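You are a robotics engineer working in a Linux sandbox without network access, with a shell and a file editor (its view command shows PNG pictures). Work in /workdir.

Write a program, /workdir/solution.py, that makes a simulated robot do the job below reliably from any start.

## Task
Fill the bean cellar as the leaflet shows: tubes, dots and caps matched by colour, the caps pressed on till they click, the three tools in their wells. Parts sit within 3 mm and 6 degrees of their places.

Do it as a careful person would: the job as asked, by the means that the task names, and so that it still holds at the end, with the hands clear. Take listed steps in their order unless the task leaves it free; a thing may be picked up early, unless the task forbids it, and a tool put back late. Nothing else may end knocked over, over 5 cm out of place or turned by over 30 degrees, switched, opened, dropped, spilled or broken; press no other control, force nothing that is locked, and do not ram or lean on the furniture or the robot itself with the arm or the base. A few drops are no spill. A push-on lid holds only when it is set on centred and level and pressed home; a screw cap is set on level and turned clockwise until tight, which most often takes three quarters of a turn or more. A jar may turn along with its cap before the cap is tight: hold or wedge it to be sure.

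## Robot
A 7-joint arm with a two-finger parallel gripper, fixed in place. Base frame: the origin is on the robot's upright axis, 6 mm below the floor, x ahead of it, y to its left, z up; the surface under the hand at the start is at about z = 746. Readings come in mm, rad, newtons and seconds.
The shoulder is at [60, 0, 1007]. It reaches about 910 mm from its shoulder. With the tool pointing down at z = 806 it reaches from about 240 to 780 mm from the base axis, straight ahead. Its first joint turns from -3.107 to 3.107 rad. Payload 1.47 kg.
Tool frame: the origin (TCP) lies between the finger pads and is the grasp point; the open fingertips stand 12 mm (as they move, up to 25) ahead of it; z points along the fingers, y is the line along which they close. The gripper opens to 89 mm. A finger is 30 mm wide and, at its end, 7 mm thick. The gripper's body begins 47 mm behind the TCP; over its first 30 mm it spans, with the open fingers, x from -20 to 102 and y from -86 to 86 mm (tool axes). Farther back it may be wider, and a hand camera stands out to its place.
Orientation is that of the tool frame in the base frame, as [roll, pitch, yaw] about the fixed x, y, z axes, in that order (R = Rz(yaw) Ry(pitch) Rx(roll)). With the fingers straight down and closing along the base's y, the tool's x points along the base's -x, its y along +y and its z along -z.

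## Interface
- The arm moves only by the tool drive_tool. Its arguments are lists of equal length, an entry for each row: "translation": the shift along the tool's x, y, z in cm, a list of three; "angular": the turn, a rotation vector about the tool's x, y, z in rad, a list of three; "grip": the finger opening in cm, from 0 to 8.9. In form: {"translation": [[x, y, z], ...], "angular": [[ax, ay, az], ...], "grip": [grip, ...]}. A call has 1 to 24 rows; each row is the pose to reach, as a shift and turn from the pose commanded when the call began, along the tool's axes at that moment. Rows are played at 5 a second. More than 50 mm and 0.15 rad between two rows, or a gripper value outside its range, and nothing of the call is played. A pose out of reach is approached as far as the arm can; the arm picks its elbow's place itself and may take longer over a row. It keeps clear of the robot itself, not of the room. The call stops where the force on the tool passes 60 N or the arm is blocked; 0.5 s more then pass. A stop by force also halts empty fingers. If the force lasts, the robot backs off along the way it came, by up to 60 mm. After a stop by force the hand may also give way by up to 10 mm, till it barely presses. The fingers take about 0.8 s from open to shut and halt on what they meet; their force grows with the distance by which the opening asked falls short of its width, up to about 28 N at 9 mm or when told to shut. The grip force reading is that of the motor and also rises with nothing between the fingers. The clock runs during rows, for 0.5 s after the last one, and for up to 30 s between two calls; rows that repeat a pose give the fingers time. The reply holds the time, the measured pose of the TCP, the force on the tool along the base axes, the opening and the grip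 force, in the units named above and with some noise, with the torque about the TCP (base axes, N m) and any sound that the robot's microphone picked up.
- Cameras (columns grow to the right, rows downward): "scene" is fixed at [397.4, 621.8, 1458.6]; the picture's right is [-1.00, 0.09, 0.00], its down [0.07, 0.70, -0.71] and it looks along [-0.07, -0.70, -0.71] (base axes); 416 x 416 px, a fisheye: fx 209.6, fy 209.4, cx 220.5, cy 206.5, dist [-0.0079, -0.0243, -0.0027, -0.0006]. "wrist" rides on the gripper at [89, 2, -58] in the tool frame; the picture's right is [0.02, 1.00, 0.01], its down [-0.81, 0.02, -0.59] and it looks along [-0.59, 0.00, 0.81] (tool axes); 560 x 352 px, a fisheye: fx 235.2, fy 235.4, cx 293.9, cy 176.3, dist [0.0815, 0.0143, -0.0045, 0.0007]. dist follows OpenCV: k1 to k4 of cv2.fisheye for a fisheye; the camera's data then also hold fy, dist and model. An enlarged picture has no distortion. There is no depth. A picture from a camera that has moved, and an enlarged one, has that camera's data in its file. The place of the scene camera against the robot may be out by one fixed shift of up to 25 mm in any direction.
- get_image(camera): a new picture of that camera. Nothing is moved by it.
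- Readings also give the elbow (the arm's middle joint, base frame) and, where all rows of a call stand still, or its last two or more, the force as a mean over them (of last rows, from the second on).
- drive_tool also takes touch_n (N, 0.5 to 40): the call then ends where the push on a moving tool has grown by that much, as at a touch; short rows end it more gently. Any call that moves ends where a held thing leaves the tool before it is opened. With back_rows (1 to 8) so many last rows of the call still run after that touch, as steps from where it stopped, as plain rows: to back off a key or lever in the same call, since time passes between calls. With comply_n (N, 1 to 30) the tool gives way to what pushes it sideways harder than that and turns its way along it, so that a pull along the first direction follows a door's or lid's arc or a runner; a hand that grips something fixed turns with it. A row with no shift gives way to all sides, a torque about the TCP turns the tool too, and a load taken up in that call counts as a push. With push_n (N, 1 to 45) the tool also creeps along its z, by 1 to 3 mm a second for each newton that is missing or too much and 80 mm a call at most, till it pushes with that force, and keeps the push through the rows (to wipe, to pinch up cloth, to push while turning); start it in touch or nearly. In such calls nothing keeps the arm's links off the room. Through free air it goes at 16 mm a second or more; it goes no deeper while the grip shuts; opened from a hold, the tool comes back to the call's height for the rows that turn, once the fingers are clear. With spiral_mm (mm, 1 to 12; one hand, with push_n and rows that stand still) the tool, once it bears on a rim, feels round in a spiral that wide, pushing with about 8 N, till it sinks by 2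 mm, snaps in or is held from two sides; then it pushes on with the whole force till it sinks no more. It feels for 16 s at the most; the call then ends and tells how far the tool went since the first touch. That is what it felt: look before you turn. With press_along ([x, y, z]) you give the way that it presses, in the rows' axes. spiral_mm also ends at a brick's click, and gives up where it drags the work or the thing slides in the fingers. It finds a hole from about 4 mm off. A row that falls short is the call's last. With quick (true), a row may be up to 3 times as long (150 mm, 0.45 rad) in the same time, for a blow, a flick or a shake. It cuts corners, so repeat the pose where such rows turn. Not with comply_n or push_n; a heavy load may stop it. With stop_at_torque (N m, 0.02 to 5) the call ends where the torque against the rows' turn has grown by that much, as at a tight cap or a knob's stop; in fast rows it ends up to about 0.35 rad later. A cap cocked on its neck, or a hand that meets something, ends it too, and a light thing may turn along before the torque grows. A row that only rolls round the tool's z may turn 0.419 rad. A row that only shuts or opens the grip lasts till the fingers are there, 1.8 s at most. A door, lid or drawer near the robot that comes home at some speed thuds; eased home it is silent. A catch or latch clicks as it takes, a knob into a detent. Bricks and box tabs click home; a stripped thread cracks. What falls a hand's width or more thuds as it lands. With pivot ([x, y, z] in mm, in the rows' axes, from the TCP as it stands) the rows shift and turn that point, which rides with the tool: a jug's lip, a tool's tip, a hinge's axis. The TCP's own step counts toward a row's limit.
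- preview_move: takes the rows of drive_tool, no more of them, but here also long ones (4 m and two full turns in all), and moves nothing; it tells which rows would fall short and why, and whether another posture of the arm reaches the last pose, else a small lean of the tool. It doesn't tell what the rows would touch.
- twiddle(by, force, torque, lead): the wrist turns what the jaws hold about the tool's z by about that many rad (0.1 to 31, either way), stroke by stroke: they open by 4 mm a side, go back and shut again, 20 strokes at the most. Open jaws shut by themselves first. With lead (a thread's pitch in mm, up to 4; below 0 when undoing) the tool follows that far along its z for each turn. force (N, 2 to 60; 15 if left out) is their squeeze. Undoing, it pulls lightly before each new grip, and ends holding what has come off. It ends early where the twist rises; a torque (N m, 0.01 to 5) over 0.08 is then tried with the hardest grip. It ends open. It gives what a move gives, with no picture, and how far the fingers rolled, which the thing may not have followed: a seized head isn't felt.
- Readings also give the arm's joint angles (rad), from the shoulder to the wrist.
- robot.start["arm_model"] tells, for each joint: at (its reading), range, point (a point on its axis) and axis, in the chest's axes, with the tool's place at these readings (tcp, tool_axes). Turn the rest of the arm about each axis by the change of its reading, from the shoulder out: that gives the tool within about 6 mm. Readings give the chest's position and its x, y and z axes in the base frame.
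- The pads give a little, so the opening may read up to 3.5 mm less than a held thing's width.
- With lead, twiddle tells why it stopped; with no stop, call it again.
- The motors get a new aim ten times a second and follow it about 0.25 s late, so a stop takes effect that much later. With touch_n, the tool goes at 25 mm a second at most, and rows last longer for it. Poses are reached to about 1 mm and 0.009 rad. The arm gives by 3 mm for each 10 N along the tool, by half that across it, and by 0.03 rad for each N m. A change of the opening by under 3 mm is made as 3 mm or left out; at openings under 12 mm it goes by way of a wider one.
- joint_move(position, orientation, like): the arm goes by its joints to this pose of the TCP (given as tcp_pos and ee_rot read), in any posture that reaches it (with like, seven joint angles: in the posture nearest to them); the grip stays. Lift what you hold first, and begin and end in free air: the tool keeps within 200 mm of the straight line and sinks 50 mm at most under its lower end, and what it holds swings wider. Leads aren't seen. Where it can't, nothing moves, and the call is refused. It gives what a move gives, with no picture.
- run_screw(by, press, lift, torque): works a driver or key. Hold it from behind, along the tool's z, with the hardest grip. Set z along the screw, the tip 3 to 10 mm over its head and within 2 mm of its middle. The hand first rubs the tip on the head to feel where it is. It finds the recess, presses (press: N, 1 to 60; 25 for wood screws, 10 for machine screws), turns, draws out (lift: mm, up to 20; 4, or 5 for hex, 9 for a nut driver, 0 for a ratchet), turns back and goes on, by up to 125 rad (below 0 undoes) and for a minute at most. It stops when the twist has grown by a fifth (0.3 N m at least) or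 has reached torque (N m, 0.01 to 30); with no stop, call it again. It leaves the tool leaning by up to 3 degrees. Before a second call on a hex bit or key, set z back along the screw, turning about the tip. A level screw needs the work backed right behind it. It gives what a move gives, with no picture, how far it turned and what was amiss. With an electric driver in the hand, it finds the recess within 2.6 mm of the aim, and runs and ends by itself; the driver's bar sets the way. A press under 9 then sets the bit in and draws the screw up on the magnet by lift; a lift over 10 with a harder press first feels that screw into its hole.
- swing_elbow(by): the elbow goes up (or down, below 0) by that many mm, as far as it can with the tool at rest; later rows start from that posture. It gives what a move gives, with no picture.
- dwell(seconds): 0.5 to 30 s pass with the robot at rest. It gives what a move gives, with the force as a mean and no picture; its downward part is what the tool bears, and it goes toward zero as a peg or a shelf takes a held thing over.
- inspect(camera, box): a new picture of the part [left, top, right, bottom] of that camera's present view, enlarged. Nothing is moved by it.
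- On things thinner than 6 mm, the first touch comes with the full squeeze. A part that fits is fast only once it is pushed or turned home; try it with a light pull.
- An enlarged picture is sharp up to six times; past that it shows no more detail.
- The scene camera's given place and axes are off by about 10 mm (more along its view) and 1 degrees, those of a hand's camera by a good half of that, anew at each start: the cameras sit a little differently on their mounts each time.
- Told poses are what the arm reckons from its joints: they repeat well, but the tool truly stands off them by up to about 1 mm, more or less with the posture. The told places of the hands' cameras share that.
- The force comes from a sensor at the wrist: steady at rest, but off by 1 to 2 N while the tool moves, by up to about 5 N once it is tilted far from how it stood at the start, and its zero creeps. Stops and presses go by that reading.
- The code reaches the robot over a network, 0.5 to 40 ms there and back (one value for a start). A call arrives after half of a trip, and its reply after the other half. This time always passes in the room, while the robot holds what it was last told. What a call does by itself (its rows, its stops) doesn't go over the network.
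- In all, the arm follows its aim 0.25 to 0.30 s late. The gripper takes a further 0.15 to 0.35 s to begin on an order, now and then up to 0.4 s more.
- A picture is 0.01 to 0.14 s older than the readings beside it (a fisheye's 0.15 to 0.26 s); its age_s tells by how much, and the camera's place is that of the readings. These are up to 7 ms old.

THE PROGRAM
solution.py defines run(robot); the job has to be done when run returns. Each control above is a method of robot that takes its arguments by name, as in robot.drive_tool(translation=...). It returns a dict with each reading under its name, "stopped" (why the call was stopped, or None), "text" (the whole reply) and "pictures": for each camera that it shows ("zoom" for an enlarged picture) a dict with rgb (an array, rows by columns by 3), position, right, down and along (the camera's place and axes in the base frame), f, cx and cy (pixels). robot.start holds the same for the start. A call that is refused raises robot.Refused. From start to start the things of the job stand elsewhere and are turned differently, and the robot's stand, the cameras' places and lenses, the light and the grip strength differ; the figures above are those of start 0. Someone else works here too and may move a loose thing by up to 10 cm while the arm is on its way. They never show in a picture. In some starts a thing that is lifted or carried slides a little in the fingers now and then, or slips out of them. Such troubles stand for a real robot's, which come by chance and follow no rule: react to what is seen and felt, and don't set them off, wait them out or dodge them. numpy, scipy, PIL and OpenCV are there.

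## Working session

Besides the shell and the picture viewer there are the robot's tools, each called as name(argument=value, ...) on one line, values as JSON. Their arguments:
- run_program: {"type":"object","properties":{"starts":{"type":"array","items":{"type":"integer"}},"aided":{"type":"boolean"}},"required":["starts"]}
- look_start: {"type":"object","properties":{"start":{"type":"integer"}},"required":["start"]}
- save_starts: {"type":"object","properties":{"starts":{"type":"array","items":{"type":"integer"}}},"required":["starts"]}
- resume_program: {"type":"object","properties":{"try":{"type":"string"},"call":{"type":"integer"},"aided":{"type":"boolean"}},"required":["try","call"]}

Start 0 reads:
clock: 0.0
tcp_pos: [431.3, 181.3, 1003.9]
ee_rot: [-3.141, 0.0, 3.138]
contact_force: [0.0, 0.0, 0.0]
wrist_torque: [0.0, 0.0, 0.0]
grip_width: 88.9
finger_force: 0.0
joint angles: [1.162, -0.269, -0.642, 2.154, -0.171, 1.208, -2.539]
elbow: [74.2, -46.2, 1300.9]
chest position: [0.0, 0.0, 1006.9]
chest axes: [[1.0, -0.0005, 0.0], [0.0005, 1.0, 0.0], [0.0, 0.0, 1.0]]
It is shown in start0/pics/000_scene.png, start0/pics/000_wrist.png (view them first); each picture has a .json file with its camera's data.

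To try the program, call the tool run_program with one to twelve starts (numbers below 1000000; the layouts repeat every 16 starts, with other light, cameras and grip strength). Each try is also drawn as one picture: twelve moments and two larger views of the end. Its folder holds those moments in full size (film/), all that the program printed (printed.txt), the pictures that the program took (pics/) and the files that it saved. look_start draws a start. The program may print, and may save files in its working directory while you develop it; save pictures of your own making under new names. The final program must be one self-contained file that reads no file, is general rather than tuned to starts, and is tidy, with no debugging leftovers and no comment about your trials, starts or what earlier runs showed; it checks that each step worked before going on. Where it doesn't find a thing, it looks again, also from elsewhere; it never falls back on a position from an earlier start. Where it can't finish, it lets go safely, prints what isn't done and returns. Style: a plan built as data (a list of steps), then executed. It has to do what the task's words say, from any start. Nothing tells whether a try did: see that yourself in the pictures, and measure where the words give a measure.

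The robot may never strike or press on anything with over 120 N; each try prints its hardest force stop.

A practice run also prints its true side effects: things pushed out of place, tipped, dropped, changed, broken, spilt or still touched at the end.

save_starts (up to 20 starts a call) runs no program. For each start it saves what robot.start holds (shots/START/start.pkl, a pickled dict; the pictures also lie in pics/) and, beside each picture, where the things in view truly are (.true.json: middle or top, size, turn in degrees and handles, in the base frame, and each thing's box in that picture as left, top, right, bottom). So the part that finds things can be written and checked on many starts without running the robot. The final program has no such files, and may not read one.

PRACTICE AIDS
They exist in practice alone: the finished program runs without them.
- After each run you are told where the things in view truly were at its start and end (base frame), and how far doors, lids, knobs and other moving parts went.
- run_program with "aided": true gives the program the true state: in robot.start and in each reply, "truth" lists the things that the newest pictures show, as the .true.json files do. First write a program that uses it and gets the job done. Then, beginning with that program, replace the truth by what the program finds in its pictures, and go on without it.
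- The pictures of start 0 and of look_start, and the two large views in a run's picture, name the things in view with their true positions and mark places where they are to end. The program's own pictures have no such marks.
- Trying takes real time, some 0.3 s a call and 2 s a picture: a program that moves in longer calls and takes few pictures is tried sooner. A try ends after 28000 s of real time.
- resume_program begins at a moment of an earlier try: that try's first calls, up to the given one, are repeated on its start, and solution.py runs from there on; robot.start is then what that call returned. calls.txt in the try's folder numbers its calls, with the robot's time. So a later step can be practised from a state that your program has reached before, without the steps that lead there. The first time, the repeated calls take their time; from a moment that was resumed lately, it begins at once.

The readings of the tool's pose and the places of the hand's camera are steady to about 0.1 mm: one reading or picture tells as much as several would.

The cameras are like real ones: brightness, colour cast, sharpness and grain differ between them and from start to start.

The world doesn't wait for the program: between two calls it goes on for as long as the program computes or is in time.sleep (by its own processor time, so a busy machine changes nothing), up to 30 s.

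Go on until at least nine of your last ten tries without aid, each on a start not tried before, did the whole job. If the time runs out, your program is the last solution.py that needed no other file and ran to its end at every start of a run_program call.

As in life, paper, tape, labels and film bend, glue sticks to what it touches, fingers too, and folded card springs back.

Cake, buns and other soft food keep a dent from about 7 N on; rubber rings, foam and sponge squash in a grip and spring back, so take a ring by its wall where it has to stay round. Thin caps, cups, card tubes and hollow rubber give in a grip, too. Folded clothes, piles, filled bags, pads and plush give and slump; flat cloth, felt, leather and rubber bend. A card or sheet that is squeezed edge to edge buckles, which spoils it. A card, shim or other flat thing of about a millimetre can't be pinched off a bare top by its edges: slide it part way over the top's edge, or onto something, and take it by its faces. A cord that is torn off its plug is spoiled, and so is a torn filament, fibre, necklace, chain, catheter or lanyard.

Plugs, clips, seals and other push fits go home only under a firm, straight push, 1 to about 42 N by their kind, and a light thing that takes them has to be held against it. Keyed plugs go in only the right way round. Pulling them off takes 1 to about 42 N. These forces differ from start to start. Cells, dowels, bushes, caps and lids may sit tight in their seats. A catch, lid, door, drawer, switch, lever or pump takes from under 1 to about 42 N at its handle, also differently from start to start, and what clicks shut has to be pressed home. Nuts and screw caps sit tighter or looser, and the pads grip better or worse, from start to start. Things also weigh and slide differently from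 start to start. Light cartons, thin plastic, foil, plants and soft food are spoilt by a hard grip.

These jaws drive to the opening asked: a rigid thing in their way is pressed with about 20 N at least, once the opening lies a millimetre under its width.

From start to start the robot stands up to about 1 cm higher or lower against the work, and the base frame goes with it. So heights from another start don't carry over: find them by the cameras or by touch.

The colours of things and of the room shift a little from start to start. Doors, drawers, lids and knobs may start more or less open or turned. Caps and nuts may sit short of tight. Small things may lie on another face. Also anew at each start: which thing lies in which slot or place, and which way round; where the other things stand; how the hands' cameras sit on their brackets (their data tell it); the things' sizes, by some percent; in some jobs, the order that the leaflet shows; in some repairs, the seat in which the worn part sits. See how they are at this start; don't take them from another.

```bash
cd /workdir; ls -laR . | head -50; cat start0/pics/*.json; nproc; python3 -c "import cv2, scipy, numpy; print(cv2.__version__, scipy.__version__, numpy.__version__)"
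```

```text
.:
total 16
drwxr-xr-x  4 agent agent 4096 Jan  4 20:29 .
drwxr-xr-x 22 root  root  4096 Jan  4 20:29 ..
drwxr-xr-x  2 agent agent 4096 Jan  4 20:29 pics
drwxr-xr-x  3 agent agent 4096 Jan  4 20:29 start0

./pics:
total 8
drwxr-xr-x 2 agent agent 4096 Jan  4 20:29 .
drwxr-xr-x 4 agent agent 4096 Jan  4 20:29 ..

./start0:
total 12
drwxr-xr-x 3 agent agent 4096 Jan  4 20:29 .
drwxr-xr-x 4 agent agent 4096 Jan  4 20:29 ..
drwxr-xr-x 2 agent agent 4096 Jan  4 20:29 pics

./start0/pics:
total 608
drwxr-xr-x 2 agent agent   4096 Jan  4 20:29 .
drwxr-xr-x 3 agent agent   4096 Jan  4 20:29 ..
-rw-r--r-- 1 agent agent    275 Jan  1  1970 000_scene.json
-rw-r--r-- 1 agent agent 282881 Jan  1  1970 000_scene.png
-rw-r--r-- 1 agent agent    274 Jan  1  1970 000_wrist.json
-rw-r--r-- 1 agent agent 315929 Jan  1  1970 000_wrist.png
{"position": [397.4, 621.8, 1458.6], "right": [-0.9956, 0.0938, 0.0], "down": [0.0663, 0.7043, -0.7068], "along": [-0.0663, -0.7037, -0.7074], "f": 209.6, "cx": 220.5, "cy": 206.5, "fy": 209.4, "dist": [-0.0079, -0.0243, -0.0027, -0.0006], "model": "fisheye", "age_s": 0.201}{"position": [341.0, 184.2, 1060.5], "right": [-0.0114, 0.9998, -0.0126], "down": [0.8091, 0.0166, 0.5875], "along": [0.5876, -0.0035, -0.8092], "f": 235.2, "cx": 293.9, "cy": 176.3, "fy": 235.4, "dist": [0.0815, 0.0143, -0.0045, 0.0007], "model": "fisheye", "age_s": 0.188}2
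4.12.0 1.16.1 2.3.5
```

View /workdir/start0/pics/000_scene.png

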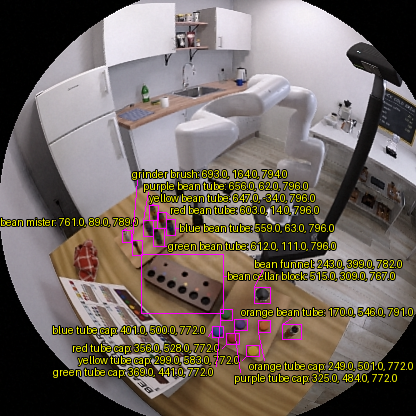

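View /workdir/start0/pics/000_wrist.png

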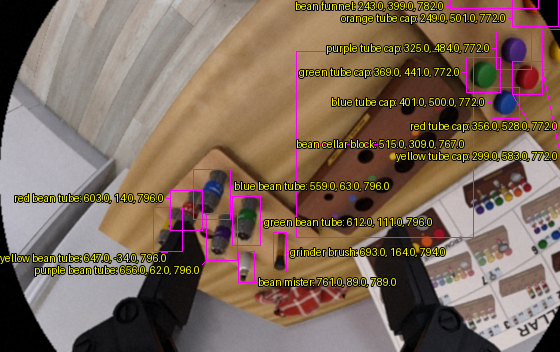

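save_starts(starts=[0,1,2,3,4,5,6,7,8,9,10,11,12,13,14,15])

```text
shots/0: start.pkl, pics/000_scene.true.json, pics/000_wrist.true.json
shots/1: start.pkl, pics/000_scene.true.json, pics/000_wrist.true.json
shots/2: start.pkl, pics/000_scene.true.json, pics/000_wrist.true.json
shots/3: start.pkl, pics/000_scene.true.json, pics/000_wrist.true.json
shots/4: start.pkl, pics/000_scene.true.json, pics/000_wrist.true.json
shots/5: start.pkl, pics/000_scene.true.json, pics/000_wrist.true.json
shots/6: start.pkl, pics/000_scene.true.json, pics/000_wrist.true.json
shots/7: start.pkl, pics/000_scene.true.json, pics/000_wrist.true.json
shots/8: start.pkl, pics/000_scene.true.json, pics/000_wrist.true.json
shots/9: start.pkl, pics/000_scene.true.json, pics/000_wrist.true.json
shots/10: start.pkl, pics/000_scene.true.json, pics/000_wrist.true.json
shots/11: start.pkl, pics/000_scene.true.json, pics/000_wrist.true.json
shots/12: start.pkl, pics/000_scene.true.json, pics/000_wrist.true.json
shots/13: start.pkl, pics/000_scene.true.json, pics/000_wrist.true.json
shots/14: start.pkl, pics/000_scene.true.json, pics/000_wrist.true.json
shots/15: start.pkl, pics/000_scene.true.json, pics/000_wrist.true.json
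```

```bash
cd /workdir; ls -R shots/0; cat shots/0/pics/000_scene.true.json; echo; cat shots/0/pics/000_wrist.true.json; python3 -c "
import pickle
d=pickle.load(open('shots/0/start.pkl','rb'))
for k,v in d.items():
    if k=='pictures':
        for c,p in v.items(): print(c,{a:(b if a!='rgb' else b.shape) for a,b in p.items()})
    else: print(k,v)
"
```

```text
shots/0:
pics
start.pkl

shots/0/pics:
000_scene.json
000_scene.png
000_scene.true.json
000_wrist.json
000_wrist.png
000_wrist.true.json
{"time_s": 0.0, "things": [{"name": "bean cellar block", "centre": [515.0, 309.0, 767.0], "size": [283.0, 116.0, 40.0], "yaw": -31.0, "tilt": 0, "foot_top_z": [746.0, 787.0], "box": [141, 254, 223, 313]}, {"name": "red bean tube", "centre": [603.0, 14.0, 796.0], "size": [30.0, 30.0, 89.0], "yaw": 86.0, "tilt": 0, "foot_top_z": [751.0, 840.0], "box": [157, 212, 166, 228]}, {"name": "orange bean tube", "centre": [170.0, 546.0, 791.0], "size": [30.0, 30.0, 89.0], "yaw": -89.0, "tilt": 0, "foot_top_z": [746.0, 835.0], "box": [282, 324, 301, 339]}, {"name": "yellow bean tube", "centre": [647.0, -34.0, 796.0], "size": [30.0, 30.0, 89.0], "yaw": 27.0, "tilt": 0, "foot_top_z": [751.0, 840.0], "box": [149, 205, 158, 220]}, {"name": "green bean tube", "centre": [612.0, 111.0, 796.0], "size": [30.0, 30.0, 89.0], "yaw": 158.0, "tilt": 0, "foot_top_z": [751.0, 840.0], "box": [153, 228, 164, 246]}, {"name": "blue bean tube", "centre": [559.0, 63.0, 796.0], "size": [30.0, 30.0, 89.0], "yaw": 28.0, "tilt": 0, "foot_top_z": [751.0, 840.0], "box": [166, 219, 175, 235]}, {"name": "purple bean tube", "centre": [656.0, 62.0, 796.0], "size": [30.0, 30.0, 89.0], "yaw": 142.0, "tilt": 0, "foot_top_z": [751.0, 840.0], "box": [143, 220, 153, 236]}, {"name": "bean funnel", "centre": [243.0, 399.0, 782.0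], "size": [51.0, 51.0, 61.0], "yaw": -109.0, "tilt": 0, "foot_top_z": [751.0, 812.0], "box": [254, 287, 270, 303]}, {"name": "bean mister", "centre": [761.0, 89.0, 789.0], "size": [22.0, 22.0, 75.0], "yaw": 71.0, "tilt": 0, "foot_top_z": [751.0, 826.0], "box": [122, 230, 131, 242]}, {"name": "grinder brush", "centre": [693.0, 164.0, 794.0], "size": [19.0, 19.0, 85.0], "yaw": -163.0, "tilt": 0, "foot_top_z": [751.0, 836.0], "box": [132, 240, 142, 255]}, {"name": "red tube cap", "centre": [356.0, 528.0, 772.0], "size": [36.0, 36.0, 18.0], "yaw": -49.0, "tilt": 0, "foot_top_z": [762.0, 781.0], "box": [226, 333, 239, 344]}, {"name": "orange tube cap", "centre": [249.0, 501.0, 772.0], "size": [36.0, 36.0, 18.0], "yaw": 112.0, "tilt": 0, "foot_top_z": [762.0, 781.0], "box": [258, 320, 270, 332]}, {"name": "yellow tube cap", "centre": [299.0, 583.0, 772.0], "size": [36.0, 36.0, 18.0], "yaw": -157.0, "tilt": 0, "foot_top_z": [762.0, 781.0], "box": [246, 345, 259, 356]}, {"name": "green tube cap", "centre": [369.0, 441.0, 772.0], "size": [36.0, 36.0, 18.0], "yaw": 124.0, "tilt": 0, "foot_top_z": [762.0, 781.0], "box": [220, 309, 232, 320]}, {"name": "blue tube cap", "centre": [401.0, 500.0, 772.0], "size": [36.0, 36.0, 18.0], "yaw": -26.0, "tilt": 0, "foot_top_z": [762.0, 781.0], "box": [212, 326, 223, 337]}, {"name": "purple tube cap", "centre": [325.0, 484.0, 772.0], "size": [36.0, 36.0, 18.0], "yaw": 91.0, "tilt": 0, "foot_top_z": [762.0, 781.0], "box": [234, 319, 247, 330]}]}
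{"time_s": 0.0, "things": [{"name": "bean cellar block", "centre": [515.0, 309.0, 767.0], "size": [283.0, 116.0, 40.0], "yaw": -31.0, "tilt": 0, "foot_top_z": [746.0, 787.0], "box": [296, 51, 473, 237]}, {"name": "red bean tube", "centre": [603.0, 14.0, 796.0], "size": [30.0, 30.0, 89.0], "yaw": 86.0, "tilt": 0, "foot_top_z": [751.0, 840.0], "box": [170, 190, 202, 230]}, {"name": "orange bean tube", "centre": [170.0, 546.0, 791.0], "size": [30.0, 30.0, 89.0], "yaw": -89.0, "tilt": 0, "foot_top_z": [746.0, 835.0]}, {"name": "yellow bean tube", "centre": [647.0, -34.0, 796.0], "size": [30.0, 30.0, 89.0], "yaw": 27.0, "tilt": 0, "foot_top_z": [751.0, 840.0], "box": [153, 207, 182, 251]}, {"name": "green bean tube", "centre": [612.0, 111.0, 796.0], "size": [30.0, 30.0, 89.0], "yaw": 158.0, "tilt": 0, "foot_top_z": [751.0, 840.0], "box": [232, 196, 260, 245]}, {"name": "blue bean tube", "centre": [559.0, 63.0, 796.0], "size": [30.0, 30.0, 89.0], "yaw": 28.0, "tilt": 0, "foot_top_z": [751.0, 840.0], "box": [193, 169, 230, 219]}, {"name": "purple bean tube", "centre": [656.0, 62.0, 796.0], "size": [30.0, 30.0, 89.0], "yaw": 142.0, "tilt": 0, "foot_top_z": [751.0, 840.0], "box": [206, 213, 237, 260]}, {"name": "bean funnel", "centre": [243.0, 399.0, 782.0], "size": [51.0, 51.0, 61.0], "yaw": -109.0, "tilt": 0, "foot_top_z": [751.0, 812.0], "box": [450, -75, 538, 8]}, {"name": "bean mister", "centre": [761.0, 89.0, 789.0], "size": [22.0, 22.0, 75.0], "yaw": 71.0, "tilt": 0, "foot_top_z": [751.0, 826.0], "box": [238, 251, 254, 282]}, {"name": "grinder brush", "centre": [693.0, 164.0, 794.0], "size": [19.0, 19.0, 85.0], "yaw": -163.0, "tilt": 0, "foot_top_z": [751.0, 836.0], "box": [273, 232, 286, 271]}, {"name": "red tube cap", "centre": [356.0, 528.0, 772.0], "size": [36.0, 36.0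, 18.0], "yaw": -49.0, "tilt": 0, "foot_top_z": [762.0, 781.0], "box": [512, 61, 542, 94]}, {"name": "orange tube cap", "centre": [249.0, 501.0, 772.0], "size": [36.0, 36.0, 18.0], "yaw": 112.0, "tilt": 0, "foot_top_z": [762.0, 781.0], "box": [512, -25, 558, 26]}, {"name": "yellow tube cap", "centre": [299.0, 583.0, 772.0], "size": [36.0, 36.0, 18.0], "yaw": -157.0, "tilt": 0, "foot_top_z": [762.0, 781.0], "box": [542, 29, 576, 69]}, {"name": "green tube cap", "centre": [369.0, 441.0, 772.0], "size": [36.0, 36.0, 18.0], "yaw": 124.0, "tilt": 0, "foot_top_z": [762.0, 781.0], "box": [466, 57, 500, 92]}, {"name": "blue tube cap", "centre": [401.0, 500.0, 772.0], "size": [36.0, 36.0, 18.0], "yaw": -26.0, "tilt": 0, "foot_top_z": [762.0, 781.0], "box": [491, 87, 519, 118]}, {"name": "purple tube cap", "centre": [325.0, 484.0, 772.0], "size": [36.0, 36.0, 18.0], "yaw": 91.0, "tilt": 0, "foot_top_z": [762.0, 781.0], "box": [496, 31, 531, 69]}]}stopped None
text clock: 0.0
tcp_pos: [431.3, 181.3, 1003.9]
ee_rot: [-3.141, 0.0, 3.138]
contact_force: [0.0, 0.0, 0.0]
wrist_torque: [0.0, 0.0, 0.0]
grip_width: 88.9
finger_force: 0.0
joint angles: [1.162, -0.269, -0.642, 2.154, -0.171, 1.208, -2.539]
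elbow: [74.2, -46.2, 1300.9]
chest position: [0.0, 0.0, 1006.9]
chest axes: [[1.0, -0.0005, 0.0], [0.0005, 1.0, 0.0], [0.0, 0.0, 1.0]]
clock 0.0
tcp_pos [431.3, 181.3, 1003.9]
ee_rot [-3.141, 0.0, 3.138]
contact_force [0.0, 0.0, 0.0]
wrist_torque [0.0, 0.0, 0.0]
grip_width 88.9
finger_force 0.0
joint angles [1.162, -0.269, -0.642, 2.154, -0.171, 1.208, -2.539]
elbow [74.2, -46.2, 1300.9]
chest position [0.0, 0.0, 1006.9]
chest axes [[1.0, -0.0005, 0.0], [0.0005, 1.0, 0.0], [0.0, 0.0, 1.0]]
scene {'position': array([ 397.4,  621.8, 1458.6]), 'right': array([-0.9956,  0.0938,  0.    ]), 'down': array([ 0.0663,  0.7043, -0.7068]), 'along': array([-0.0663, -0.7037, -0.7074]), 'f': 209.6, 'cx': 220.5, 'cy': 206.5, 'fy': 209.4, 'dist': array([-0.0079, -0.0243, -0.0027, -0.0006]), 'model': 'fisheye', 'age_s': 0.201, 'rgb': (416, 416, 3)}
wrist {'position': array([ 341. ,  184.2, 1060.5]), 'right': array([-0.0114,  0.9998, -0.0126]), 'down': array([0.8091, 0.0166, 0.5875]), 'along': array([ 0.5876, -0.0035, -0.8092]), 'f': 235.2, 'cx': 293.9, 'cy': 176.3, 'fy': 235.4, 'dist': array([ 0.0815,  0.0143, -0.0045,  0.0007]), 'model': 'fisheye', 'age_s': 0.188, 'rgb': (352, 560, 3)}
arm_model {'at': [1.16274, -0.26791, -0.64158, 2.15461, -0.17104, 1.20794, -2.53893], 'range': [[-3.05433, 3.05433], [-2.02458, 2.05949], [-3.05433, 3.05433], [-0.05236, 3.15905], [-3.05433, 3.05433], [-1.65806, 3.10669], [-3.05433, 3.05433]], 'point': [[60.0, 0.0, 0.0], [60.0, 0.0, 0.0], [29.2, -71.2, 282.5], [74.2, -46.4, 293.7], [368.4, 138.6, 243.7], [368.4, 138.6, 243.7], [431.2, 181.5, 146.7]], 'axis': [[0.0, 0.0, 1.0], [-0.9179, 0.3968, 0.0], [-0.1051, -0.243, 0.9643], [-0.5063, 0.8477, 0.1585], [0.7721, 0.5274, -0.3546], [-0.5643, 0.8256, -0.0007], [0.0008, -0.0003, -1.0]], 'slides': [False, False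, False, False, False, False, False], 'tcp': [431.3, 181.4, -3.1], 'tool_axes': [[-1.0, 0.0031, -0.0008], [0.0031, 1.0, -0.0003], [0.0008, -0.0003, -1.0]]}
```

look_start(start=1)

```text
clock: 0.0
tcp_pos: [99.0, 460.5, 1066.2]
ee_rot: [3.14, 0.0, -3.14]
contact_force: [0.0, 0.0, 0.0]
wrist_torque: [0.0, 0.0, 0.0]
grip_width: 88.8
finger_force: 0.1
joint angles: [1.463, -0.059, 0.023, 1.824, 0.002, 1.377, -1.658]
elbow: [63.2, 35.1, 1302.8]
chest position: [-0.1, 0.1, 1006.9]
chest axes: [[1.0, -0.0003, 0.0], [0.0003, 1.0, 0.0], [0.0, 0.0, 1.0]]
pictures: runs/002_start1/pics/000_scene.png, runs/002_start1/pics/000_wrist.png
```

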